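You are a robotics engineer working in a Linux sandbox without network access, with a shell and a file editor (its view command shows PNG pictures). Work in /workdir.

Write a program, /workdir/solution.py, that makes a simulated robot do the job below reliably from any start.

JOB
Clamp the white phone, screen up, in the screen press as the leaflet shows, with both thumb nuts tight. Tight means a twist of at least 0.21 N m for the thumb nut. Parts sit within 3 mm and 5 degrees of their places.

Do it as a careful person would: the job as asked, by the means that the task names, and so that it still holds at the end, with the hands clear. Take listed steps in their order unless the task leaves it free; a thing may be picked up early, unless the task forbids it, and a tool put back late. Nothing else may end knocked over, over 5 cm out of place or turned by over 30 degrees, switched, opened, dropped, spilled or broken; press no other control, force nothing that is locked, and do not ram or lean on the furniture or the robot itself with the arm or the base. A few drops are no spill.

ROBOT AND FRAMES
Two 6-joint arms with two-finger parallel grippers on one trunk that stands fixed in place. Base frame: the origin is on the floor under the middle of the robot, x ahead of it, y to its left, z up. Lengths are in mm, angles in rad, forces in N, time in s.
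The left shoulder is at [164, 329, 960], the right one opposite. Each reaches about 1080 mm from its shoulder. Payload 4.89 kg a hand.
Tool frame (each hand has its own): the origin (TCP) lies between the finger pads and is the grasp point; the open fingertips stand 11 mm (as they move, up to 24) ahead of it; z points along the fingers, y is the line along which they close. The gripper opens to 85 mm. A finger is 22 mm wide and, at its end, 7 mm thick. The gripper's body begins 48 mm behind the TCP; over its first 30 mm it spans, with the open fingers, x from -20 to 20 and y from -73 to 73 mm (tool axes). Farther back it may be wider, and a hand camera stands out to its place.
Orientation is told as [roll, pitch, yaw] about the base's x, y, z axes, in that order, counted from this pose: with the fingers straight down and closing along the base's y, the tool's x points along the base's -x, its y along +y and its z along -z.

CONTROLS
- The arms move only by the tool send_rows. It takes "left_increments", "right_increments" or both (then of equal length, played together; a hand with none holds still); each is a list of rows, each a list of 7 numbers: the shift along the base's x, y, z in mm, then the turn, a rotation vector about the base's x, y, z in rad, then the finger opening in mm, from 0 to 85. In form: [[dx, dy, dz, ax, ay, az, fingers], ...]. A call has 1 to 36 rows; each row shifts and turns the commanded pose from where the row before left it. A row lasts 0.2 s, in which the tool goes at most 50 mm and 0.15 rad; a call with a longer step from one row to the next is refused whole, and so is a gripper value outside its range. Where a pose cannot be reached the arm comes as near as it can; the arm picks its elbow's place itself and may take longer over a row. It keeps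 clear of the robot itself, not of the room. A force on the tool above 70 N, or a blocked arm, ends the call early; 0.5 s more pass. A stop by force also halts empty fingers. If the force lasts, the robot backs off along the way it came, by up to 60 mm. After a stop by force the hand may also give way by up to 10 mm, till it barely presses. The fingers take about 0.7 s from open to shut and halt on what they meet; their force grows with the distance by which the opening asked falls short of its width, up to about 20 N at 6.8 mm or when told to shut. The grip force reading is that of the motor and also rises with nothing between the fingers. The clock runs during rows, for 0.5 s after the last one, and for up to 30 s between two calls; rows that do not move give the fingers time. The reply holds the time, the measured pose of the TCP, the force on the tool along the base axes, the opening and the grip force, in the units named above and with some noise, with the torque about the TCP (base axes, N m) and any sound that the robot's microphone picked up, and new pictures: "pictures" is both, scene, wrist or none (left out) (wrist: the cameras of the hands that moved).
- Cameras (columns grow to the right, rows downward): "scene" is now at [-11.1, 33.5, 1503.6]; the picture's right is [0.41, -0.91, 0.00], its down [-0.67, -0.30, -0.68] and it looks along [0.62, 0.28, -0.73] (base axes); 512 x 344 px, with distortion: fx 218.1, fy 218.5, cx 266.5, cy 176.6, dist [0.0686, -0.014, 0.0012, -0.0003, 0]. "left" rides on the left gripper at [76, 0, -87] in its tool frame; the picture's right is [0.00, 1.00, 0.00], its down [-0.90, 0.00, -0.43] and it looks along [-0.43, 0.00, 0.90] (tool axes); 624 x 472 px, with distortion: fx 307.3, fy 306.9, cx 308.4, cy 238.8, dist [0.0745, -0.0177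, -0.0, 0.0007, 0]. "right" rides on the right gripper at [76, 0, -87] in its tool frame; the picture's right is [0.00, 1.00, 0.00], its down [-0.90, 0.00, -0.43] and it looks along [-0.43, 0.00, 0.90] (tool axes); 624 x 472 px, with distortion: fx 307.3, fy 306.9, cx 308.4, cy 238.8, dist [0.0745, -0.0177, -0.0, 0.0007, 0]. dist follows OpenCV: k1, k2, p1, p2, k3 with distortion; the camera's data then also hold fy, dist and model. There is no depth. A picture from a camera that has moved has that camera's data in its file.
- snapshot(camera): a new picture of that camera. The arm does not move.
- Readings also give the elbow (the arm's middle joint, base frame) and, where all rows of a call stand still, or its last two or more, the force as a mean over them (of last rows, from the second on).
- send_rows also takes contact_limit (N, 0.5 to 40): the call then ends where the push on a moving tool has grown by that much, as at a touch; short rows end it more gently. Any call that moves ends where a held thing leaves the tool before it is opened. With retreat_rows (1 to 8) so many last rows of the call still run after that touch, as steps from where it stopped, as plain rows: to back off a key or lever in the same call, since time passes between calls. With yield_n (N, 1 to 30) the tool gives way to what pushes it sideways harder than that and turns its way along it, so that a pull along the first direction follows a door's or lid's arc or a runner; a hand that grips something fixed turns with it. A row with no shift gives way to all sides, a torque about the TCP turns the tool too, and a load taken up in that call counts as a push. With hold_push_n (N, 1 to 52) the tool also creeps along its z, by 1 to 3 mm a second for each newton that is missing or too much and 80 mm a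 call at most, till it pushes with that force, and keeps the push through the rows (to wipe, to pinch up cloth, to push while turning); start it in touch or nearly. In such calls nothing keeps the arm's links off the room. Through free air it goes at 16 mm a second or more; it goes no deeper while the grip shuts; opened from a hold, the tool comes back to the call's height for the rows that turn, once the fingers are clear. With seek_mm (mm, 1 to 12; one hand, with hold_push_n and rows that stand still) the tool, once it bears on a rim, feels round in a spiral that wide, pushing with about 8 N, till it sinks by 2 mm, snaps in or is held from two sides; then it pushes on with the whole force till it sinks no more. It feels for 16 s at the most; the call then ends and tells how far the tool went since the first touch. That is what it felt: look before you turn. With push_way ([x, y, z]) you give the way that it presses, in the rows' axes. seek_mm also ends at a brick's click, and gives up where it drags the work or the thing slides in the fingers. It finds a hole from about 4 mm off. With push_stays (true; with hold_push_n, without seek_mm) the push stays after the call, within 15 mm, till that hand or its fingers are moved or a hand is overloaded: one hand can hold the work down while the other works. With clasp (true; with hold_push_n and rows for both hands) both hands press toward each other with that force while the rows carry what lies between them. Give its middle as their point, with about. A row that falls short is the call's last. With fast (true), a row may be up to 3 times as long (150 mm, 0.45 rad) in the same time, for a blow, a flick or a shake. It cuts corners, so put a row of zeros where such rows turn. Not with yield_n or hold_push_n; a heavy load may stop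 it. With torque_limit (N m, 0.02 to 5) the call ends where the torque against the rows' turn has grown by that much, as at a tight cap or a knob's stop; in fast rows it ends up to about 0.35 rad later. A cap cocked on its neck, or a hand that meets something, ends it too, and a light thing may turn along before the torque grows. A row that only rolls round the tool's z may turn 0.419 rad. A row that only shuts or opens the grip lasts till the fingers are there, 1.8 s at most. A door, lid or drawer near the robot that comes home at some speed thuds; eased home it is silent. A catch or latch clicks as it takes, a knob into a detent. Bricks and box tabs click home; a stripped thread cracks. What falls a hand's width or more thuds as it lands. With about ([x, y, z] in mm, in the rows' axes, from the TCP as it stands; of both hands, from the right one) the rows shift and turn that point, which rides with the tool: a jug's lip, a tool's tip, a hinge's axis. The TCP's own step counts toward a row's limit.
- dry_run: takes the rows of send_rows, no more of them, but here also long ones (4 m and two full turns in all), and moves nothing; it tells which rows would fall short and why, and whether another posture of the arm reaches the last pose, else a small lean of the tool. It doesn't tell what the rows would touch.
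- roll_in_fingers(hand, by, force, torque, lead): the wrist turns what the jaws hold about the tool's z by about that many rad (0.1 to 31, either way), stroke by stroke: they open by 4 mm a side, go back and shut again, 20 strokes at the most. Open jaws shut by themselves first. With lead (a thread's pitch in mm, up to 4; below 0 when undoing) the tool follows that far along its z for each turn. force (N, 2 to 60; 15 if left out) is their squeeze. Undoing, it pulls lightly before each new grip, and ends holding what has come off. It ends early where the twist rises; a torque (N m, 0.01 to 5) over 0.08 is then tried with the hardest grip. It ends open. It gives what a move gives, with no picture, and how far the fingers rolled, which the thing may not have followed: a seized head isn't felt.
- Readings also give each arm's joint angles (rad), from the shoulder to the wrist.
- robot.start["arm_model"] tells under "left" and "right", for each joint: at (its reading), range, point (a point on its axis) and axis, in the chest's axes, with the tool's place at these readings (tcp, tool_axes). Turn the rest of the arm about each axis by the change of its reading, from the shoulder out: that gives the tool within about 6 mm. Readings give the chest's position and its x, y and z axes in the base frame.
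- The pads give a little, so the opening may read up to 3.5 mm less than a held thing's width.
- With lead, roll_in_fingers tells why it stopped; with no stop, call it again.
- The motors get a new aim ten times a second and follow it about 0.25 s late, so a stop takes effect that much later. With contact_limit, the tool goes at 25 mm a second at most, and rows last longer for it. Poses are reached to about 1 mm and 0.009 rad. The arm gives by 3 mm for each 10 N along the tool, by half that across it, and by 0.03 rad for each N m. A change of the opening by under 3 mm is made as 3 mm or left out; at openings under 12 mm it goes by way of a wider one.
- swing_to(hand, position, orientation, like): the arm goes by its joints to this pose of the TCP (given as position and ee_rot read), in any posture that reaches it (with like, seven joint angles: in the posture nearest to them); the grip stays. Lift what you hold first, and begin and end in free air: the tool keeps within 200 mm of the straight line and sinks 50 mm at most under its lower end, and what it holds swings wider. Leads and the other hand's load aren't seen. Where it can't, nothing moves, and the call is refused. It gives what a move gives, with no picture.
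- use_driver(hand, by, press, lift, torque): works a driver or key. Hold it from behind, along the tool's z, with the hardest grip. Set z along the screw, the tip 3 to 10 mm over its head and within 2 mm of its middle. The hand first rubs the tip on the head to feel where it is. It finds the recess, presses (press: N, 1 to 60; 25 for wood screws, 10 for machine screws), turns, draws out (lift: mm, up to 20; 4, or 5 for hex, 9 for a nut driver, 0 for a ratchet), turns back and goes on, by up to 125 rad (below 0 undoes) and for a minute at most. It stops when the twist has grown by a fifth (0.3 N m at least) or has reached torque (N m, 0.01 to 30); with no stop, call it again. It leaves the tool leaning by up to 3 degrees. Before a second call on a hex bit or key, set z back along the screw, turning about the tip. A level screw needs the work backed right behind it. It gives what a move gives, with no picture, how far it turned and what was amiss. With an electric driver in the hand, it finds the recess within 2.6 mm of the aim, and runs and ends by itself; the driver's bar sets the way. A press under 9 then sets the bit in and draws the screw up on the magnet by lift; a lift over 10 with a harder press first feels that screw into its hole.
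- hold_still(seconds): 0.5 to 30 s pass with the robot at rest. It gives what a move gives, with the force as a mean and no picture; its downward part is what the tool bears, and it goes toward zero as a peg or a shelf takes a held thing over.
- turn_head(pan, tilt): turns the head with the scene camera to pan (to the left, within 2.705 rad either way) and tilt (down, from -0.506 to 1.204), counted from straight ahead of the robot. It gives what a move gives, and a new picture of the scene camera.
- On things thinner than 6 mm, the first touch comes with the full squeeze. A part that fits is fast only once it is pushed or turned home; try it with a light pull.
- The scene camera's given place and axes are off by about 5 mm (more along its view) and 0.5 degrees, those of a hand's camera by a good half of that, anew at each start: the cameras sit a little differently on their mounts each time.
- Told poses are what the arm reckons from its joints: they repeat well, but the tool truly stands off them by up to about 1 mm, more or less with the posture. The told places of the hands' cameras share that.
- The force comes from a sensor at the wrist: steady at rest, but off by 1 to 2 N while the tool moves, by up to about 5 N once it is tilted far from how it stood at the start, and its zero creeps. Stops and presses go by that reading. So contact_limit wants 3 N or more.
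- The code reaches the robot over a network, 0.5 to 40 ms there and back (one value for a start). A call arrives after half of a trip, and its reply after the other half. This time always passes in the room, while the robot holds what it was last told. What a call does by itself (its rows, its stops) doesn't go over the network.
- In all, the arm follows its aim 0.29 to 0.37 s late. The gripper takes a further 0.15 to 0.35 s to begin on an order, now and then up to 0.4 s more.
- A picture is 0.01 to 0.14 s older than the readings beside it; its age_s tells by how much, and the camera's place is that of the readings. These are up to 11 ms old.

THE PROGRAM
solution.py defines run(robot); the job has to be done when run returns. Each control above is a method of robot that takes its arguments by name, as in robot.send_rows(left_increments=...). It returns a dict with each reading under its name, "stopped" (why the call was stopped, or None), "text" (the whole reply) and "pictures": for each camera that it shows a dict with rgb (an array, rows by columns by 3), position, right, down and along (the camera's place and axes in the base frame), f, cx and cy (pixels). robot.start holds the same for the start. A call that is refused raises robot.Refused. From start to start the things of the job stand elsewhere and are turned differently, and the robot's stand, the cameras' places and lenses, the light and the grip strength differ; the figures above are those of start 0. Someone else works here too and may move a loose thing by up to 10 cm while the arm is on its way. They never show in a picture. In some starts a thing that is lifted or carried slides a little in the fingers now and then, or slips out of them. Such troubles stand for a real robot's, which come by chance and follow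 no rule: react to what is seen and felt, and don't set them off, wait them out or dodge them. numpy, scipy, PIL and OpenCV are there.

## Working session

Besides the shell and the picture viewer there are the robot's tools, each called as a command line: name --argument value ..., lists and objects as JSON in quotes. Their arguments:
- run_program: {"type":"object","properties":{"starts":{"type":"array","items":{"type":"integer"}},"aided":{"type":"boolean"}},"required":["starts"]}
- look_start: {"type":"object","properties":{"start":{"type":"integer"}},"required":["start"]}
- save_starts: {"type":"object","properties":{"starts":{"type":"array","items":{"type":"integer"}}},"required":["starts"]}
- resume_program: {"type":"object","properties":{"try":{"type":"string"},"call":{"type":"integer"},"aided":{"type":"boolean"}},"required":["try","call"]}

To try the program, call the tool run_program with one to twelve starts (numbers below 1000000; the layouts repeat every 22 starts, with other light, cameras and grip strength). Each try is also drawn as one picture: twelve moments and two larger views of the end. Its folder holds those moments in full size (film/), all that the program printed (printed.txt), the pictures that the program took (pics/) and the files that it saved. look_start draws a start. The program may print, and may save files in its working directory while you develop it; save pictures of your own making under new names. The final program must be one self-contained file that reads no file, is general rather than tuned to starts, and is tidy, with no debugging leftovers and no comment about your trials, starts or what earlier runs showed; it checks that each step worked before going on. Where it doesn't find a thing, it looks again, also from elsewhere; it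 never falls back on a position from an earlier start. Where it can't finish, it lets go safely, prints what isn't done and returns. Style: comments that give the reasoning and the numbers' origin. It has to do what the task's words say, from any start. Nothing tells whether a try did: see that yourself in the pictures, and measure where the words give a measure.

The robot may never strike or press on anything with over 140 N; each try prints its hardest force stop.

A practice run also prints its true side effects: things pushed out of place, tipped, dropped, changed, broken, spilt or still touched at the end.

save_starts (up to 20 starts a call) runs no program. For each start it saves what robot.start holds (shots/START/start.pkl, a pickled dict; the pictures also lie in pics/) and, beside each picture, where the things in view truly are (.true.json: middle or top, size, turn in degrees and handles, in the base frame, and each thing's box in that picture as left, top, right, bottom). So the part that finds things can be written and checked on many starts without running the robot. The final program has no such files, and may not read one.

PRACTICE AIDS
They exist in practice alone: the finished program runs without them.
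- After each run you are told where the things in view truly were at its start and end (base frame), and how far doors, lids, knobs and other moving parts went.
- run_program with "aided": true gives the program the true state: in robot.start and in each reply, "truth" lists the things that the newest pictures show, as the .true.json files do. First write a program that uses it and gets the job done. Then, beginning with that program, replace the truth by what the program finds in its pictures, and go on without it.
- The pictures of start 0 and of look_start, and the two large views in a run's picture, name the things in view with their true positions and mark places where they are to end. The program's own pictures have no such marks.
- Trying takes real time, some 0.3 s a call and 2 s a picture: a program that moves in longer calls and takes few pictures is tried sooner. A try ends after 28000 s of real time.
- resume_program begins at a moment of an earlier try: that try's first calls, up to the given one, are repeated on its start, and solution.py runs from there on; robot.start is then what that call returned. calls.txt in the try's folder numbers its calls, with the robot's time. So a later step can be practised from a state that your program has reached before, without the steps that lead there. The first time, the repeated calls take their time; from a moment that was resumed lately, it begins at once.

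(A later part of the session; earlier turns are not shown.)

```bash
cd /workdir; ls; wc -l src/*.py; cat build.sh
```

```text
__pycache__
build.sh
dev
old
pics
runs
shots
solution.py
src
start0
view
   210 src/1_shapes.py
   359 src/2_vision.py
   136 src/3_arm.py
   248 src/4_bench.py
   927 src/5_job.py
    70 src/9_debug.py
  1950 total
cd /workdir
if [ "$1" = final ]; then cat src/[1-5]_*.py > solution.py; else cat src/[1-5]_*.py src/9_debug.py $2 > solution.py; fi
python3 -m py_compile solution.py
```

```bash
cd /workdir; cat src/4_bench.py
```

```text
# ------------------------------------------------------------------------------- bench

ALL_HEIGHTS = (0, 12, 25, 40, 55, 70)  # where a part can come to lie: bench, base, stack, studs


class Bench:
    """What is known of the workplace.

    frame is the press's pose: x along it to the right, y away from the robot, z = 0 on the
    bench top. The maps are laid out in that frame.
    """

    XS, YS = np.arange(-640.0, 640, 2), np.arange(-400.0, 440, 2)
    STRANGER_HEIGHT = 32  # taken for what is no part of the kit: the tray stands 28 mm high

    def __init__(self, frame):
        self.frame, self.leaflet = frame, None
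        self.loose, self.seated = {}, {}  # poses by name; a part in neither has to be found
        self.cover = np.zeros((len(self.YS), len(self.XS)), np.int8)  # bare 1, covered -1
        self.once_bare = np.zeros_like(self.cover, np.uint8)
        self.left = self.right = self.front = 0.0

    def fixtures(self):
        return [(PRESS, self.frame)] + ([] if self.leaflet is None else [(LEAFLET, self.leaflet)])

    def things(self, without=None):
        parts = {**self.loose, **self.seated}
        return self.fixtures() + [(PARTS[name], T) for name, T in parts.items() if name != without]

    def local(self, T):
        return inv(self.frame) @ T

    def note(self, name, T):
        """Keep where a part was found; None says that it was not."""
        self.loose.pop(name, None)
        if T is not None:
            self.loose[name] = T

    def find_leaflet(self, views):
        """Find the leaflet by its lower edge: white margin behind, bench before and beside."""
        def template(x, y):
            return ((np.abs(x) < 210) & (np.abs(y - 8) < 6),
                    (np.abs(x) < 245) & (np.abs(y) < 14) & ((y < -2) | (np.abs(x) > 216)))

        ys, total, seen = np.arange(0.0, 330, 2), 0, 0
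        for view in views:
            uv, free = view.grid(self.frame, self.XS, ys, 0), view.uncovered([(PRESS, self.frame)])
            total = total + sample((view.likeness("grey") - view.likeness("table")) * free, uv)
            seen = seen + sample(free, uv)
        peaks = matches(total / np.maximum(seen, 1), np.minimum(seen, 1), self.XS, ys, template,
                        250, np.arange(-30, 31, 1.5) * DEGREE)
        for _, x, y, angle in peaks:
            if abs(x) < 300 and y > PRESS.width / 2:  # it stands behind the press
                self.leaflet = self.frame @ pose((x, y, 0), angle * UP)
                return

    def sketch(self, view):
        """First map of the bench top, from the scene camera."""
        colours = sample(view.rgb, view.grid(self.frame, self.XS, self.YS, 0))
        hue, saturation, value = cv2.split(cv2.cvtColor(cv2.blur(colours, (3, 3)),
                                                        cv2.COLOR_RGB2HSV))
        low, high = HUES["table"]
        bare = (hue > low) & (hue < high) & (saturation > 0.25) & (value > 60)
        by_press = np.hypot(*np.meshgrid(self.XS, self.YS)) < 180
        bare &= np.abs(hue - np.median(hue[bare & by_press])) < 8  # the arms' caps are bluer
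        self.cover[bare] = self.once_bare[bare] = 1
        self.find_edges()

    def find_edges(self):
        """The bench's front and ends. Its top is the largest bare patch; others are arms' caps."""
        bare = cv2.morphologyEx((self.cover > 0).astype(np.uint8), cv2.MORPH_OPEN, np.ones((5, 5)))
        _, patches, sizes, _ = cv2.connectedComponentsWithStats(bare)
        top = patches == 1 + sizes[1:, cv2.CC_STAT_AREA].argmax()
        columns = [self.YS[column] for column in top.T[np.abs(self.XS) < 280] if column.any()]
        self.front = np.percentile([column[0] for column in columns], 30)
        self.left, self.right = (side * self.extent(top, side) for side in (-1, 1))

    def extent(self, top, side):
        """How far the top reaches to the left (-1) or right (1); very far if off the map.

        Only the hand camera marks cells as covered. Where it has not seen the end, the scene
        camera's figure has to do, less the 10 mm by which that may be too large.
        """
        top, cover, xs = top[:, ::side], self.cover[:, ::side], side * self.XS[::side]
        if top[:, -1].sum() > 12:
            return 2000
        rows = np.flatnonzero(top.any(1) & ~top[:, -1] & (self.YS < 110))
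        last = len(xs) - 1 - top[rows, ::-1].argmax(1)
        rough = np.percentile(xs[last], 90)
        seen = (cover[rows, last + 1] < 0) & (np.abs(xs[last] - rough) < 20)
        return np.median(xs[last][seen]) if seen.sum() > 20 else rough - 10

    def search(self, view, name, heights=(0,)):
        """The pose of a part that lies about level anywhere in a view, or None."""
        shape, others, best = PARTS[name], self.things(name), (0, None)
        beneath = [PRESS, *map(STACK.get, self.seated)] if any(heights) else []
        hiding = [thing for thing in others if thing[0] not in beneath]
        guesses = [T for T in spot(view, shape, self.frame, hiding, heights)
                   if self.may_hold(name, moved(T, 7 * UP))]
        if shape is PHONE:
            guesses = [T for T in guesses[:30] if darkness(view, T, hiding) < 0.4]
        elif shape is PLATE:
            guesses = [T for T in guesses[:30] if darkness(view, T, hiding) > 0.5]
        for guess in guesses[:1 + 2 * len(heights)]:
            tries = [(0, ANYHOW)] if any(heights) else []
            if abs(self.local(guess)[2, 3]) < 1:
                tries.append((0.08, LYING))  # lying flat on the bench is the likelier pose
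            for bonus, spread in tries:
                fit = Fit([view], shape, guess, others, spread, FAR)
                if (fit.good and fit.share > 0.55 and fit.match + bonus > best[0]
                        and self.may_hold(name, fit.T)):
                    best = (fit.match + bonus, fit.T)
        return best[1]

    def may_hold(self, name, T):
        """Whether a part can lie there: on the bench, not sunk into the stack, nor in the air."""
        shape, here = PARTS[name], self.local(T)
        x, y, z = apply(here, shape.middle)
        stack_top = SEAT_HEIGHT[list(STACK)[min(len(self.seated), 3)]]
        xs, ys, zs = apply(here, shape.underside()).T
        sunk = (np.abs(xs) < 60) & (np.abs(ys) < 24) & (zs < stack_top - 5)
        over_press = (np.abs(xs) < PRESS.length / 2) & (np.abs(ys) < PRESS.width / 2)
        return (self.left < x < self.right and y > self.front - 25 and -5 < z < 99
                and not sunk.any() and (over_press | (zs < self.STRANGER_HEIGHT)).any())

    def traces(self, view, name):
        """1 where a pixel looks like the part and nothing known does, -1 where it cannot be it."""
        stuff, alike = ANY_SIDE[PARTS[name].stuff]
        known = [thing for thing in [(GUIDES_AND_STUDS, self.frame), *self.things(name)]
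                 if thing[0].stuff in alike]
        if self.leaflet is not None:  # its lowest 25 mm show no nut
            known.append((LEAFLET, self.leaflet @ pose((0, 12, 22) if name in NUTS else 0)))
        free = view.uncovered(known, 2)
        # A part that fell is on the press or near it where the bench was once bare; this leaves
        # out other things of its colour, such as the tray and the cloth.
        ground = cv2.erode(cv2.dilate(self.once_bare, np.ones((21, 21))), np.ones((29, 29)))
        ground[:, np.abs(self.XS) > 450] = 0
        pixels = np.argwhere(free >= 0)[:, ::-1]
        for height in (0, self.STRANGER_HEIGHT):
            cells = (view.on_plane(pixels, self.frame, height) - (self.XS[0], self.YS[0])) / 2
            free *= sample(ground, cells.reshape(*free.shape, 2))
        like = view.likeness(stuff)
        behind = np.maximum(view.likeness("table"), view.likeness("blue"))  # these hide nothing
        return like * free - (1 - like) * np.maximum(behind, 0.3) * view.uncovered([])

    def glimpse(self, views, name):
        """A level pose at the largest trace of a part in these views, or None."""
        best = (6 * PARTS[name].length, None)  # square mm: less than it shows even edge on
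        for view in views:
            traces = cv2.morphologyEx((self.traces(view, name) > 0.5).astype(np.uint8),
                                      cv2.MORPH_OPEN, np.ones((5, 5)))
            _, _, sizes, middles = cv2.connectedComponentsWithStats(traces)
            for pixels, uv in zip(sizes[1:, cv2.CC_STAT_AREA], middles[1:]):
                T = self.frame @ pose((*view.on_plane(uv, self.frame, 25)[0], 20))
                area = pixels * (apply(inv(view.T), T[:3, 3])[2] / view.lens[0, 0]) ** 2
                if area > best[0]:
                    best = (area, T)
        return best[1]

    def triangulate(self, views, name, guess):
        """The pose of a part that may lie anyhow near a guess, from several sides; or None."""
        shape, others = PARTS[name], self.things(name)
        silhouettes = Silhouettes(views, [self.traces(view, name) for view in views], shape)
        rolls = [(0, 1.7), (1.5, np.pi)] if shape is NUT else [(-1.6, 1.6)] * 2
        tumbled = [silhouettes.best(self.frame, self.local(guess)[:2, 3], roll) for roll in rolls]
        level = [self.search(view, name, ALL_HEIGHTS) for view in views]
        fits = [Fit(views, NUT_FROM_BELOW if shape is NUT and T[2, 2] < 0 else shape, T, others,
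                    ANYHOW / 3) for T in (guess, *tumbled, *level) if T is not None]
        T = max(tumbled, key=silhouettes.sums)
        fits = [fit for fit in fits if fit.good and self.may_hold(name, fit.T) and (
            fit.match > 0.75 or silhouettes.sums(fit.T)[0] > 0.85 * silhouettes.sums(T)[0])]
        if fits:
            return max(fits, key=lambda fit: fit.match + 0.2 * fit.share).T
        return T if silhouettes.filled(T) > 0.5 and self.may_hold(name, T) else None

    def observe(self, view, but=None):
        """Bring the loose parts and the map up to date from a picture of the hand camera."""
        for name, T in list(self.loose.items()):
            if name != but and norm(T[:3, 3] - view.T[:3, 3]) < 420:
                shape, others = PARTS[name], self.things(name)
                fit = Fit([view], shape, T, others, LYING, NEAR)
                if (fit.share > 0.4 and fit.match < 0.45
                        or shape is PLATE and darkness(view, T, others) < 0.3):
                    del self.loose[name]
                elif fit.share > 0.55 and fit.good:
                    self.loose[name] = fit.T
        found = {}
        for name in PARTS:
            if name != but and name not in self.loose and name not in self.seated:
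                T = self.search(view, name)
                if T is not None:
                    self.loose[name] = found[name] = T
        uv = view.grid(self.frame, self.XS, self.YS, 0)
        x, y, z = self.local(view.T)[:3, 3]
        steep = np.hypot(*np.meshgrid(self.XS - x, self.YS - y)) < 1.3 * z
        in_view, beside_parts, seen = (
            steep & (sample(view.uncovered(things, grow=5), uv) > 0.99)
            for things in ([], [(PARTS[name], T) for name, T in self.loose.items()], self.things()))
        self.cover[in_view & ~beside_parts & (self.cover < 0)] = 0  # a known part covered it
        self.cover[seen] = np.where(sample(view.likeness("table"), uv) > 0.3, 1, -1)[seen]
        self.once_bare[self.cover > 0] = 1
        for shape, T in self.fixtures() + [(PARTS[name], T) for name, T in found.items()]:
            cv2.fillConvexPoly(self.once_bare, self.plan(shape, T) // 2, 1)

    def plan(self, shape, T):
        return cv2.convexHull(self.cells(apply(self.local(T), shape.corners)))

    def cells(self, points):
        """Column and row in the height map (1 mm cells) of points in the bench's frame."""
        cells = np.round(points[:, :2] - (self.XS[0], self.YS[0])).astype(np.int32)
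        return np.clip(cells, 0, (2 * len(self.XS) - 1, 2 * len(self.YS) - 1))

    def heights(self, without=None, grow=2):
        """How high things stand on each square mm, each grown sideways by grow mm."""
        covered = (self.cover < 0) & (self.YS[:, None] > self.front + 12)
        covered = cv2.resize(covered.astype(np.uint8), None, fx=2, fy=2,
                             interpolation=cv2.INTER_NEAREST)
        for shape, T in self.things():
            cv2.fillConvexPoly(covered, self.plan(shape, T), 0)
            cv2.polylines(covered, [self.plan(shape, T)], True, 0, 9)
        covered = cv2.morphologyEx(covered, cv2.MORPH_OPEN, np.ones((9, 9)))  # specks, shadows
        ground = covered.astype(np.float32) * self.STRANGER_HEIGHT
        for shape, T in self.things(without):
            own = inv(T) @ self.frame
            for solid in shape.solids:
                cells = self.cells(apply(self.local(T), solid.corners))
                (c0, r0), (c1, r1) = cells.min(0), cells.max(0) + 1
                x, y = np.meshgrid(np.arange(c0, c1) + self.XS[0], np.arange(r0, r1) + self.YS[0])
                sky = apply(own, np.dstack([x, y, np.full(x.shape, 500)]))
                patch = ground[r0:r1, c0:c1]
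                np.maximum(patch, 500 - solid.entry(sky, -own[:3, 2]), out=patch)
        for column, row in self.cells(np.array([(-STUD_X, 0), (STUD_X, 0)])):
            patch = ground[row - 6:row + 7, column - 6:column + 7]  # as wide as the hand's
            np.maximum(patch, STUD_TOP, out=patch)  # points lie apart, so that none misses it
        return cv2.dilate(ground, np.ones((2 * grow + 1,) * 2, np.uint8))

    def headroom(self, ground, T, points, gaps=0):
        """By how much points that ride with T could sink before one of them loses its gap."""
        here = apply(self.local(T), points)
        columns, rows = self.cells(here).T
        return (here[:, 2] - ground[rows, columns] - gaps).min()

    def sideroom(self, points):
        """How far points stay within the bench's ends, beyond which a wall may stand."""
        x = apply(inv(self.frame), points)[..., 0]
        return min(np.min(x) - self.left, self.right - np.max(x))
```

```bash
cd /workdir; cat src/5_job.py
```

```text
# --------------------------------------------------------------------------------- job

BENCH_HEIGHT = 740.0  # of a usual bench; only a first guess, the press is measured
OVER_GRASP = 32  # the last look is taken with the fingertips this far over their place
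CLEARANCE = 11  # over all that the hand passes on its way
WALL_GAP = 8  # the bench's end is measured to 2 mm, and the arm strays by some 3 mm
MOST_LEAN = 63 * DEGREE  # of the hand from upright; beyond it the wrist nears the bench
STROKE = 2.6  # the wrist's clockwise turn between two grips of a nut
TIGHT = 0.21  # N m, as the job asks
PROOF = TIGHT + 0.05  # what a nut has to bear, given the scatter of the wrist's sensor
FIRM = 2 * TIGHT  # what is aimed at, since the pads settle; a weak grip slips a little below it

# T is the tool's pose in the part's frame. Only an exact grasp is used to set a part in; after
# any other the part is laid down at a better place and taken anew.
Grasp = namedtuple("Grasp", "cost T width opening exact askew")


def leaning(width, pitch, roll, tips, band):
    """The tool leaning by these degrees, its fingertips at that height.

    What lies of the fingers within a band of heights is centred over the origin.
    """
    end, (points, gaps) = fingertip(width), hand_points(width)
    T = pose(turn=(roll * DEGREE, 0, 0)) @ pose(turn=(0, pitch * DEGREE, 0)) @ FINGERS_DOWN
    T = moved(T, (tips - apply(T, points[gaps < 1])[:, 2].min()) * UP)
    finger = apply(T, box(np.linspace(-11, 11, 12), (0,), end - np.arange(0, 20, 1.0)))
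    within = (finger[:, 2] > band[0]) & (finger[:, 2] < band[1])
    return moved(T, -finger[within].mean(0) * (1, 1, 0))


@functools.cache
def grasps(shape):
    """Ways to hold a part flat by its sides.

    Best is upright in the middle. Far off or by a wall the hand has to lean about the line
    along which the fingers close, which keeps them flat on the part, to take the part off its
    middle, or to lean a little sideways.
    """
    if shape.round:
        yaws, offsets, rolls = range(0, 360, 15), (0,), (0,)
    else:
        yaws, rolls = (0, 180), (0, 2, -2, 3.5, -3.5)
        offsets = (shape.length / 2 - 16) * np.linspace(-1, 1, 11)
    most_pitch, most_offset = (0, 0) if shape.round else (10, 0) if shape is BAR else (20, 20)
    found = []
    for pitch, roll, raised in itertools.product(range(-40, 51, 5), rolls, (0, 2)):
        if raised and roll:
            continue
        # The fingertips stay just off the bench, and so off the part that this one will lie on.
        tips = (3.5 if shape.round and not pitch else 1.2) + raised
        T = leaning(shape.width, pitch, roll, tips, shape.grip)
        for yaw, offset, spare in itertools.product(yaws, offsets, (12, 6)):
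            exact = abs(pitch) <= most_pitch and abs(offset) <= most_offset + 0.5 and not roll
            cost = (abs(pitch) / 10 + abs(offset) / 10 + abs(roll) + raised + (spare < 12) * 0.7
                    + (pitch > 0) * 0.3 + (not exact) * 4)
            found.append(Grasp(cost, pose((offset, 0, 0), yaw * DEGREE * UP) @ T,
                               shape.width, shape.width + spare, exact, False))
    return found


@functools.cache
def askew_grasps(shape):
    """More ways to hold a part that has tumbled.

    One that leans is held by two opposite edges, as far askew as friction bears, or pinched
    if it stands on edge. A nut on its rim or its head is taken aslant, so that the hand has
    room to turn it up.
    """
    thickness, found = np.ptp(shape.grip), []
    # Each side: the turn to it, the width and the lower edge that the fingers meet, pitches.
    if shape.round:
        yaws, offsets = range(0, 360, 15), (0,)
        sides = [((0, 90, 0), shape.width, 0, (-45, -30, -15, 0, 15, 30, 45)),
                 ((0, 180, 0), shape.width, thickness / 2, (-40, 55, -30, 40, -20, 20, -10, 0))]
    else:
        yaws, offsets, pitches = (0, 180), (0, 12, -12, 24, -24), (0, -10, 10, -20, 20)
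        sides = [((roll, 0, 0), thickness, shape.width / 2 - 6, pitches) for roll in (90, -90)]
        for roll in (12, -12, 24, -24, 35, -35):
            cos, sin = np.cos(roll * DEGREE), abs(np.sin(roll * DEGREE))
            sides.append(((roll, 0, 0), shape.width * cos + thickness * sin,
                          (thickness * cos - shape.width * sin) / 2, pitches))
    for (turn, width, edge, pitches), bite in itertools.product(sides, (8.5, 5.5, 3)):
        for rank, pitch in enumerate(pitches):
            T = pose(turn=np.radians(turn)) @ leaning(width, pitch, 0, edge - bite, (-99, edge + 3))
            for yaw, offset, spare in itertools.product(yaws, offsets, (14, 8)):
                cost = (14 + min(abs(turn[0]), 40) / 10 + rank / 2 + abs(offset) / 10 - bite / 2
                        + (spare < 14))
                found.append(Grasp(cost, pose(shape.middle + (offset, 0, 0), yaw * DEGREE * UP) @ T,
                                   width, width + spare, False, True))
    return found


def touches(shape, T):
    """Where the shut fingers can move a part: a level pose with x along the way, and if on top.

    A push in the middle of a side shifts it, one near the end of a long side turns it. Where
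    no finger fits behind it, it can be dragged by the middle or the leading edge of its top.
    """
    for angle in heading(T) + np.arange(0, 360, 30 if shape.round else 90) * DEGREE:
        track = pose(turn=angle * UP)
        corners = apply(inv(track) @ T, shape.corners)
        rear = corners[corners[:, 0] < corners[:, 0].min() + 3]
        middle, side = (rear.min(0) + rear.max(0)) / 2, np.ptp(rear[:, 1])
        for share in (0, -0.38, 0.38) if side > 100 and tilt(T) < 10 * DEGREE else (0,):
            yield track @ pose((rear[:, 0].min(), middle[1] + share * side, middle[2])), False
        top = corners[corners[:, 2] > corners[:, 2].max() - 3]
        middle, most = (top.min(0) + top.max(0)) / 2, top.max(0)
        for x in {middle[0], max(middle[0], most[0] - 6)}:
            yield track @ pose((x, middle[1], most[2])), True


def pushed(shape, T, touch, length):
    """The motion of a part that is pushed that far by a fingertip that does not slip on it.

    The bench's friction is taken to act at a third of the part's length from its middle.
    """
    change, way = np.eye(4), touch[:3, 0]
    for gone in range(round(length)):
        finger = touch[:3, 3] + gone * way
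        lever = (finger - apply(change @ T, shape.middle)) * (1, 1, 0)
        turn = np.cross(lever, way) / (lever @ lever + (shape.length / 3) ** 2)
        change = pose(finger + way, turn) @ pose(-finger) @ change
    return change


def way_out(T):
    """The direction in which the fingers leave a part: upward, but along their own faces."""
    way = UP - T[:3, 1] * T[2, 1]
    return way / norm(way)


class Job:
    """The steps of the job, with what the hand holds and what is left to do."""

    def __init__(self, robot):
        self.robot = robot
        self.arm = self.bench = None
        self.camera_error = np.eye(4)  # from the hand camera's told pose to its true one
        self.held = self.grasp = None  # the name of the part in the hand, how it was taken,
        self.in_hand = self.as_picked = None  # its pose in the tool frame now and at the grasp
        self.upset = set()  # the parts that may have tumbled since they were measured
        self.misses, self.pushes = 0, []  # grasps that failed in a row; where pushes began
        self.studs = dict(zip(NUTS, (-STUD_X, STUD_X)))
        self.snug = set()  # the nuts that were felt to meet the bar
        self.to_do = [*PARTS, "tightening", "last check"]

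    # ---- moving

    def sideroom(self, T, points):
        """How much nearer hand and forearm may come to a wall; a blocked arm grows more wary."""
        arm, bench = self.arm, self.bench
        room = min(bench.sideroom(arm.stance(T)[1]) - arm.FOREARM_RADIUS,
                   bench.sideroom(apply(T, points)))
        return room - WALL_GAP * (1 + arm.times_blocked)

    def reaches(self, T, points, slack=5):
        """Whether the arm makes this pose, with the forearm's end well over the studs."""
        stance, forearm_end, stretch = self.arm.stance(T)
        return (stretch > slack and abs(stance[5]) < 2.9 and self.sideroom(T, points) > 0
                and forearm_end[2] - self.bench.frame[2, 3] > STUD_TOP + 60)

    def route(self, start, goal, ground, points, gaps):
        """Poses from start to goal that pass over everything and keep off the walls, or None.

        Blending the stances keeps every joint in its range. A held part stays as low as it
        can, so that it does not fall far if it slips.
        """
        arm = self.arm
        first, last = arm.stance(start)[0], arm.stance(goal)[0]
        change = np.abs(last - first)
        count = 2 + int(max(norm(goal[:3, 3] - start[:3, 3]) / 11, change[3:].sum() / 0.05))
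        even = np.linspace(0, 1, count)
        timings = (even, ramp(even, 0, 0.6), ramp(even, 0.4, 1))
        least_room = min(0, self.sideroom(start, points), self.sideroom(goal, points)) - 3
        best = (np.inf, None)
        for swing, wrist in itertools.product(timings, timings):
            stances = first + np.c_[swing, even, even, wrist, wrist, wrist] * (last - first)
            if self.held:
                stances[1:-1, 2] = min(first[2], last[2])
            path = [arm.from_stance(stance) for stance in stances]
            if min(self.sideroom(T, points) for T in path) < least_room:
                continue
            lift = np.array([max(0, -self.bench.headroom(ground, T, points, gaps)) for T in path])
            z = maximum_filter1d(np.where(lift > 0, stances[:, 2] + lift, 0), 3)
            z = np.maximum(z, stances[:, 2])
            stances[:, 2] = np.minimum(np.maximum.accumulate(z),
                                       np.maximum.accumulate(z[::-1])[::-1])  # no dips
            if z.max() < best[0] - 20:
                best = (z.max(), [arm.from_stance(stance) for stance in stances])
            if lift.max() < 90:
                break
        return best[1]

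    def carry_height(self):
        """A nut rolls far if it falls, so it skims the bench, which the other parts have left."""
        return 7 if self.held in NUTS else OVER_GRASP

    def travel(self, goal):
        """Go to a pose. A held part takes the way on which a fall would harm least."""
        arm, bench = self.arm, self.bench
        arm.aim = arm.T  # or else the rounding of all earlier rows would add up
        points, gaps = hand_points(arm.opening)
        detours = [[], [bench.frame @ pose((0, -120, 160), np.pi / 2 * UP) @ FINGERS_DOWN]]

        def carried(T):
            return bench.local(T @ self.in_hand)[:3, 3]

        def low_at(T, x, y):
            return moved(T, bench.frame[:3, :3] @ ((x, y, self.carry_height()) - carried(T)))

        def risk(path):
            places = np.array([carried(T) for T in path])
            over = np.maximum(places[1:, 2] - self.carry_height(), 0)
            return norm(np.diff(places, axis=0), axis=1) @ (1 + (over / 8) ** 2)

        if self.held:
            shape = PARTS[self.held]
            part = apply(self.in_hand, np.r_[shape.underside(), shape.corners[::3]])
            points, gaps = np.r_[points, part], np.r_[gaps, np.zeros(len(part))]
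            front = low_at(goal, np.clip(carried(goal)[0], -STUD_X, STUD_X), -100)
            detours += [[front]] + [[low_at(arm.aim, x, -110), front] for x in (-190, 190)]
        ground, paths = bench.heights(grow=12), []
        if self.held in NUTS:
            ground[ground == 0] = self.carry_height() - CLEARANCE - 1
        else:  # any spot may hold a part that has been moved since it was seen
            ground = np.maximum(ground, PLATE.height)
        for stops in detours:
            if (self.held or not paths) and all(self.reaches(T, points) for T in stops):
                legs = [self.route(a, b, ground, points, gaps + CLEARANCE)
                        for a, b in zip([arm.aim, *stops], [*stops, goal])]
                if all(legs):
                    paths.append(sum(legs, []))
        if not paths:
            raise Setback("there is no free way")
        path = min(paths, key=risk) if self.held else paths[0]
        # A nut that slides down in the fingers would meet the bench, so a touch ends its way.
        limit = {"contact_limit": 12} if self.held in NUTS else {}
        # The arm lags and cuts corners, so the ends of the rise and of the way count twice.
        if not arm.follow([path[0], *path[::2], path[-1], path[-1], goal], rest=2, **limit):
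            raise Setback(f"the {self.held} met something on its way")

    def lower(self, depth, force, way=UP):
        """Go down till the tool meets that force; gives how much of the depth is left.

        The force reads up to 5 N off, so 7 N is the lightest touch that can be told for sure.
        """
        goal = self.arm.T[:3, 3] @ way - depth
        self.arm.shift(-depth * way, speed=3, contact_limit=force)
        return self.arm.T[:3, 3] @ way - goal

    def rise(self):
        """Take the fingers up out of the way, drawing in where the arm is at full stretch."""
        arm = self.arm
        over = moved(arm.aim, OVER_GRASP * way_out(arm.aim))
        arm.follow([arm.from_stance(arm.stance(over)[0])], speed=12)

    # ---- looking

    def picture(self):
        arm = self.arm
        view = View(self.robot.snapshot(camera=arm.hand)["pictures"][arm.hand])
        view.T = view.told @ self.camera_error
        view.hand = [(hand_shape(arm.opening), arm.T)]
        return view

    def look_at(self, target, distance, yaw=0.0, pitch=0.0):
        """A picture of a point, from as near to this yaw (from the bench's y) and pitch as goes."""
        bench, (points, gaps) = self.bench, hand_points(85)
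        ground = np.maximum(bench.heights(grow=12), PLATE.height)
        # In the tool frame: the camera's place, and its line of sight that clears the fingers.
        aimed = pose(-np.array([76, 0, -87]) - distance * np.array([-0.27, 0, 0.963]))
        options = itertools.product(np.arange(-1.5, 1.6, 0.25), np.arange(0, 0.8, 0.1),
                                    np.arange(-0.45, 0.5, 0.15))
        for turn, lean, roll in sorted(options, key=lambda o: abs(o[0]) / 2 + o[1] + abs(o[2])):
            T = (pose(target, (heading(bench.frame) + np.pi / 2 + yaw + turn) * UP)
                 @ pose(turn=(roll, -pitch - lean, 0)) @ FINGERS_DOWN @ aimed)
            if (self.reaches(T, points, slack=10) and self.sideroom(T, points) > 12
                    and bench.headroom(ground, T, points, gaps) > 12):
                self.arm.set_fingers(85)
                self.travel(T)
                return self.picture()
        raise Setback("there is no place to look from")

    def find_press(self):
        """Find press, leaflet and bench roughly with the scene camera, and choose the arm."""
        pan, head_tilt = self.robot.start["head pan, tilt"]
< truncated lines 288-613 >
...e 9))
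        leans = itertools.product(range(-40, 41, 10), range(-30, 31, 10), (180, 0, 90, 270))
        for pitch, roll, yaw in sorted(leans, key=lambda lean: abs(lean[0]) + 1.5 * abs(lean[1])):
            T = pose(turn=yaw * DEGREE * UP) @ leaning(0, pitch, roll, tips, band)
            hand = apply(T, points)
            if hand[gaps > 1, 2].min() < top + 5:  # only the fingers may meet the part
                continue
            meets = 0 if on_top else -hand[hand[:, 2] < top + 4, 0].max()
            path = [touch @ moved(T, (meets + x, 0, 0))
                    for x in range(0 if on_top else -5, length + 1, 5)]
            lift = max(0, -min(bench.headroom(ground, at, points, gaps) for at in path))
            ends = [moved(at, lift * UP) for at in (path[0], path[-1])]
            if tips + lift < 1 and all(self.reaches(moved(at, z * UP), points)
                                       for at in ends for z in (0, OVER_GRASP)):
                return ends
        return None

    def nudge(self, name):
        """Push, turn or drag a part that the fingers cannot get around to where they can.

        The shortest push is best; one that was tried, may topple it or only drags it costs more.
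        """
        arm, bench, shape = self.arm, self.bench, PARTS[name]
        ground, T, plans = bench.heights(name), bench.loose[name], []
        for touch, on_top in touches(shape, T):
            cost, length = self.push_outcome(name, touch, ground)
            ends = length and self.push_poses(name, touch, on_top, length, ground)
            if ends:
                tried = sum(norm(ends[1][:3, 3] - place) < 10 for place in self.pushes)
                topples = not shape.round and T[:3, 2] @ touch[:3, 0] > 0.5  # by its raised edge
                cost += 200 * topples + 400 * tried + on_top * (150 if shape is NUT else 500)
                plans.append((cost, touch, on_top, *ends))
        if not plans:
            raise Setback(f"there is no room to take or to push the {name}")
        _, touch, on_top, first, last = min(plans, key=lambda plan: plan[0])
        self.pushes.append(last[:3, 3])
        self.upset.add(name)
        arm.set_fingers(0)
        self.travel(moved(first, OVER_GRASP * UP))
        arm.settle(moved(first, OVER_GRASP * UP))
        self.lower(arm.T[2, 3] - first[2, 3] + 6 * on_top, force=7)
        if arm.T[2, 3] > first[2, 3] + 3:
            raise Setback(f"the fingers met something by the {name}")
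        if on_top:
            arm.shift(-2 * UP)  # the arm gives by that much under 7 N
        arm.shift((last - first)[:3, 3], speed=5, contact_limit=12)
        bench.note(name, pushed(shape, T, touch, norm((arm.T - first)[:3, 3]) - 5) @ T)
        if not on_top:
            arm.shift(-4 * touch[:3, 0])
        self.rise()

    def line_up(self, name, turned, height):
        """Bring the held part over its seat, its underside at that height over the bench.

        Part and press are measured in the same picture, so the arm's own errors drop out.
        """
        arm, bench = self.arm, self.bench
        over_seat = bench.local(moved(self.seat(name, turned), (height - SEAT_HEIGHT[name]) * UP))
        for _ in range(4):
            view = self.picture()
            others = [self.measure_held(view)] + bench.things()[1:]
            press = Fit([view], PRESS, bench.frame, others, FIXED, FINE).T
            goal = press @ over_seat @ inv(self.in_hand)
            if self.slid_far():
                raise Setback(f"the {name} has slid far in the fingers")
            shift, turn = goal[:3, 3] - arm.T[:3, 3], turn_between(arm.T, goal)
            if norm(shift) > 1.5 or norm(turn) > DEGREE:
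                arm.follow([moved(arm.aim, shift, turn)], speed=5, spin=0.04, rest=2)
            arm.settle(goal)
            if norm(shift) < 5 and norm(turn) < 2 * DEGREE:
                break
        return goal

    def slid_far(self):
        """Whether the part has slid so far that the hand would not fit into the press with it."""
        return (norm(turn_between(self.as_picked, self.in_hand)) > 12 * DEGREE
                or norm(self.as_picked[:3, 3] - self.in_hand[:3, 3]) > 12)

    def set_in(self, name):
        """Carry the held part to the press and lower it onto its seat, or a nut onto its stud."""
        arm, bench, shape = self.arm, self.bench, PARTS[name]
        mouth = STUD_TOP if shape in (BAR, NUT) else GUIDE_TOP
        rest = ON_THREAD if shape is NUT else SEAT_HEIGHT[name]
        ground, (points, gaps) = bench.heights(grow=1), hand_points(shape.width + 9, shape.width)
        if self.slid_far():
            raise Setback(f"the {name} has slid far in the fingers")
        if shape is NUT:
            ways = [heading(bench.local(self.at_nut(name, rest) @ self.in_hand))]
        else:
            ways = [0, np.pi]
        tools = []
        for turned in ways:
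            tool = self.seat(name, turned) @ inv(self.in_hand)
            over = moved(tool, (mouth + 11 - SEAT_HEIGHT[name]) * UP)
            if self.reaches(over, points, 2) and bench.headroom(ground, tool, points, gaps) > -2:
                change = arm.stance(over)[0] - arm.stance(arm.T)[0]
                tools.append((abs(change[5]), turned, over))
        if not tools:
            raise Setback(f"the {name} cannot be set in as it is held")
        _, turned, over = min(tools, key=lambda entry: entry[0])
        self.travel(over)
        self.line_up(name, turned, mouth + 11)
        self.lower(9, force=7)
        # If it catches, the next tries feel one step of the aim to either side.
        for aside in ((0, 0), (0, 0), (0.8, 0), (-0.8, 0), (0, 0.8), (0, -0.8)):
            goal = self.line_up(name, turned, mouth + 2)
            if any(aside):
                arm.settle(moved(goal, bench.frame[:3, :2] @ aside))
            for depth, force in ((mouth - 6, 7), (rest - 1.5, 12)):
                under = bench.local(arm.T @ self.in_hand)[2, 3]
                if under > depth + 1 and self.lower(under - depth, force) > 1.5:
                    break
            under = bench.local(arm.T @ self.in_hand)[2, 3]
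            if under > rest + 1.5:
                self.measure_held(self.picture())
                under = bench.local(arm.T @ self.in_hand)[2, 3]
            if under < rest + 2:
                break
            arm.shift((mouth + 3 - under) * UP, speed=5, rest=2)
        else:
            raise Setback(f"the {name} does not go in")
        if shape is NUT:  # a first turn about the stud, so that the thread holds it
            axis, start = pose(self.seat(name)[:3, 3]), arm.aim
            arm.follow([axis @ pose(-angle * THREAD_LEAD / (2 * np.pi) * UP, -angle * UP)
                        @ inv(axis) @ start for angle in np.arange(0.12, 2.5, 0.12)])
        self.let_go(shape.width + 9)

    def recover(self):
        """After a setback: free the hand, so that the part can be looked for anew."""
        arm, bench = self.arm, self.bench
        arm.follow([], rest=3)
        if self.holds():
            self.rise()
            self.put_aside()
            return
        if self.held:
            T = bench.local(arm.T @ self.in_hand)
            bench.note(self.held, bench.frame @ pose(T[:3, 3] * (1, 1, 0), heading(T) * UP))
            self.upset.add(self.held)
            self.held = None
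        if arm.fingers == 0 and arm.opening > 3:
            arm.set_fingers(min(arm.opening + 8, 85))
        self.rise()

    def is_seated(self, name, T, spare=2.0):
        """Whether a part lies on its seat, well within the job's 3 mm and 5 degrees."""
        beside, above, angle = self.seat_error(name, T)
        return beside < 2.2 and angle < 3.5 * DEGREE and -2.5 < above < spare

    def mount(self, name):
        """Look where a part is and bring it one step nearer to its seat. True once it is there."""
        bench, shape = self.bench, PARTS[name]
        views = self.locate(name)
        T = bench.loose[name]
        # The bar rocks on the boss, so each nut is run down only as far as keeps it level.
        if self.is_seated(name, T, 0.7 if shape is NUT and name not in self.snug else 2.0):
            bench.seated[name] = bench.loose.pop(name)
            return True
        if shape is NUT and self.is_seated(name, T, ON_THREAD + 2 - SEAT_HEIGHT[name]):
            self.run_down(name)
            return False
        options = grasps(shape) + (askew_grasps(shape) if tilt(T) > 5 * DEGREE else [])
        grasp = self.choose_grasp(options, T, bench.heights(name))
        if grasp is None or self.misses >= 3:
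            self.misses = 0
            self.nudge(name)
            return False
        self.misses += 1
        self.pick(name, grasp, views)
        self.misses = 0
        if grasp.exact:
            self.set_in(name)
        else:
            self.put_aside()
        return False

    # ---- the nuts

    def at_nut(self, name, height):
        """The tool around a nut whose underside is at that height.

        From this yaw the camera stays on the robot's side of the stud, away from the leaflet,
        all through a stroke.
        """
        place = (self.studs[name], 0, height + 3.5 + fingertip(NUT.width))
        return self.bench.frame @ pose(place, (np.pi + STROKE) / 2 * UP) @ FINGERS_DOWN

    def take_nut(self, name, height):
        """Bring the open fingers down around a nut on its stud."""
        arm, goal = self.arm, self.at_nut(name, height)
        arm.set_fingers(NUT.width + 13)
        self.travel(arm.from_stance(arm.stance(goal)[0] + (0, 0, 24, 0, 0, 0)))
        arm.follow([moved(goal, 14 * UP)], speed=8)
        arm.settle(moved(goal, 14 * UP))
        if self.lower(arm.T[2, 3] - goal[2, 3], force=8) > 2:
            raise Setback(f"the fingers met something over the {name}")
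        arm.settle(goal)

    def run_down(self, name):
        """Turn a nut toward the bar, by no more than its measured height over it calls for."""
        bench, sink = self.bench, THREAD_LEAD / (2 * np.pi)  # mm for each rad
        gap = bench.local(bench.loose[name])[2, 3] - SEAT_HEIGHT[name]
        self.take_nut(name, SEAT_HEIGHT[name] + gap)
        rolled, stopped = self.arm.roll(by=min(31.0, float(gap / sink)))
        if stopped:
            self.snug.add(name)
        bench.note(name, moved(self.seat(name), (gap - rolled * sink) * UP))
        self.rise()

    def snug_up(self, name):
        """Turn a seated nut on by one stroke at most; tells whether the twist stopped it."""
        self.take_nut(name, SEAT_HEIGHT[name])
        _, stopped = self.arm.roll(by=STROKE, torque=PROOF)
        self.rise()
        return bool(stopped)

    def draw_up(self, name, wanted):
        """Turn a snug nut on till it bears the wanted twist, by one stroke at most.

        A quick turn meets a peak that does not last, so the hand goes in small steps and the
        twist is read at rest, as the mean of four. The fingers ride over the knurl and drive
        the nut on at each ridge. Tells whether it bore the proof already at the first ridge.
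        """
        arm, step, readings, twists = self.arm, 2 * DEGREE, [], [0.0]
        self.take_nut(name, SEAT_HEIGHT[name])
        zero = arm.torque[2]
        arm.set_fingers(0)
        while twists[-1] < wanted and len(readings) * step < STROKE:
            arm.follow([moved(arm.aim, turn=-step * UP)])
            readings.append(arm.torque[2] - zero)
            twists.append(sum(readings[-4:]) / 4)
        arm.set_fingers(NUT.width + 13)
        self.rise()
        print(f"The {name} bore {max(twists):.2f} N m.")
        return max(twists[:round(1.3 * RIDGE / step)]) >= PROOF

    def tighten(self):
        """Tighten the nuts by turns, since one can ease as the other is drawn up.

        After a first round, both have to prove tight twice: before one more pull and after it.
        """
        nuts = NUTS[::-1]
        if not all([self.snug_up(name) for name in nuts]):
            return False
        for name in nuts:
            self.draw_up(name, FIRM)
        return all(self.draw_up(name, wanted) for wanted in (FIRM, PROOF) for name in nuts)

    # ---- the whole job

    def inspect(self):
        """See that the nuts still sit at their height; they hold all that lies under them."""
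        bench = self.bench
        view = self.look_at(self.seat("bridge bar")[:3, 3], 240)
        fits = {name: Fit([view], NUT, self.seat(name), bench.things(name), ON_STUD)
                for name in NUTS}
        return all(fit.good and self.is_seated(name, fit.T) for name, fit in fits.items())

    def withdraw(self):
        """Lay down what is still held, and take the hand well up and back from the bench."""
        arm = self.arm
        try:
            self.recover()
        except (Setback, Failure):
            if self.held:  # it can go nowhere else, so it is set down on what lies below
                self.lower(self.bench.local(arm.T @ self.in_hand)[2, 3], force=7)
                self.let_go(min(arm.opening + 12, 85))
        self.travel(self.bench.frame @ pose((0, -200, 260), np.pi / 2 * UP) @ FINGERS_DOWN)

    def insist(self, what, tries, step, *arguments):
        """Repeat a step till it tells that it is done, and free the hand after each setback."""
        troubled = False
        for _ in range(tries):
            try:
                if troubled:
                    self.recover()
                    troubled = False
                if step(*arguments):
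                    return
            except Setback as setback:
                print(f"{what}: {setback}; trying again")
                troubled = True
        raise Failure(f"{what} did not work out")

    def work(self):
        self.find_press()
        self.insist("measuring the press", 3, self.measure_press)
        self.insist("looking over the bench", 3, self.survey)
        for name in PARTS:  # a nut takes up to six rounds, and each slip one or two more
            self.insist(f"fitting the {name}", 24, self.mount, name)
            self.to_do.remove(name)
        self.insist("tightening the nuts", 8, self.tighten)
        self.to_do.remove("tightening")
        self.insist("the last check", 3, self.inspect)
        self.to_do.remove("last check")


def facing_away(T):
    """The level pose at T whose y points away from the robot; the press is the same both ways."""
    angle = heading(T) + (0 if T[:2, 1] @ T[:2, 3] > 0 else np.pi)
    return pose(T[:3, 3], angle * UP)


def run(robot):
    job = Job(robot)
    try:
        job.work()
        print("The phone is clamped and both thumb nuts are tight.")
    except Exception as trouble:  # whatever it was, the hand has to let go and leave
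        print(f"Stopped: {trouble}. Not done: {', '.join(job.to_do)}.")
    try:
        if job.arm:
            job.withdraw()
    except (Failure, Setback, robot.Refused) as trouble:
        print(f"The hand could not be drawn back: {trouble}.")
```

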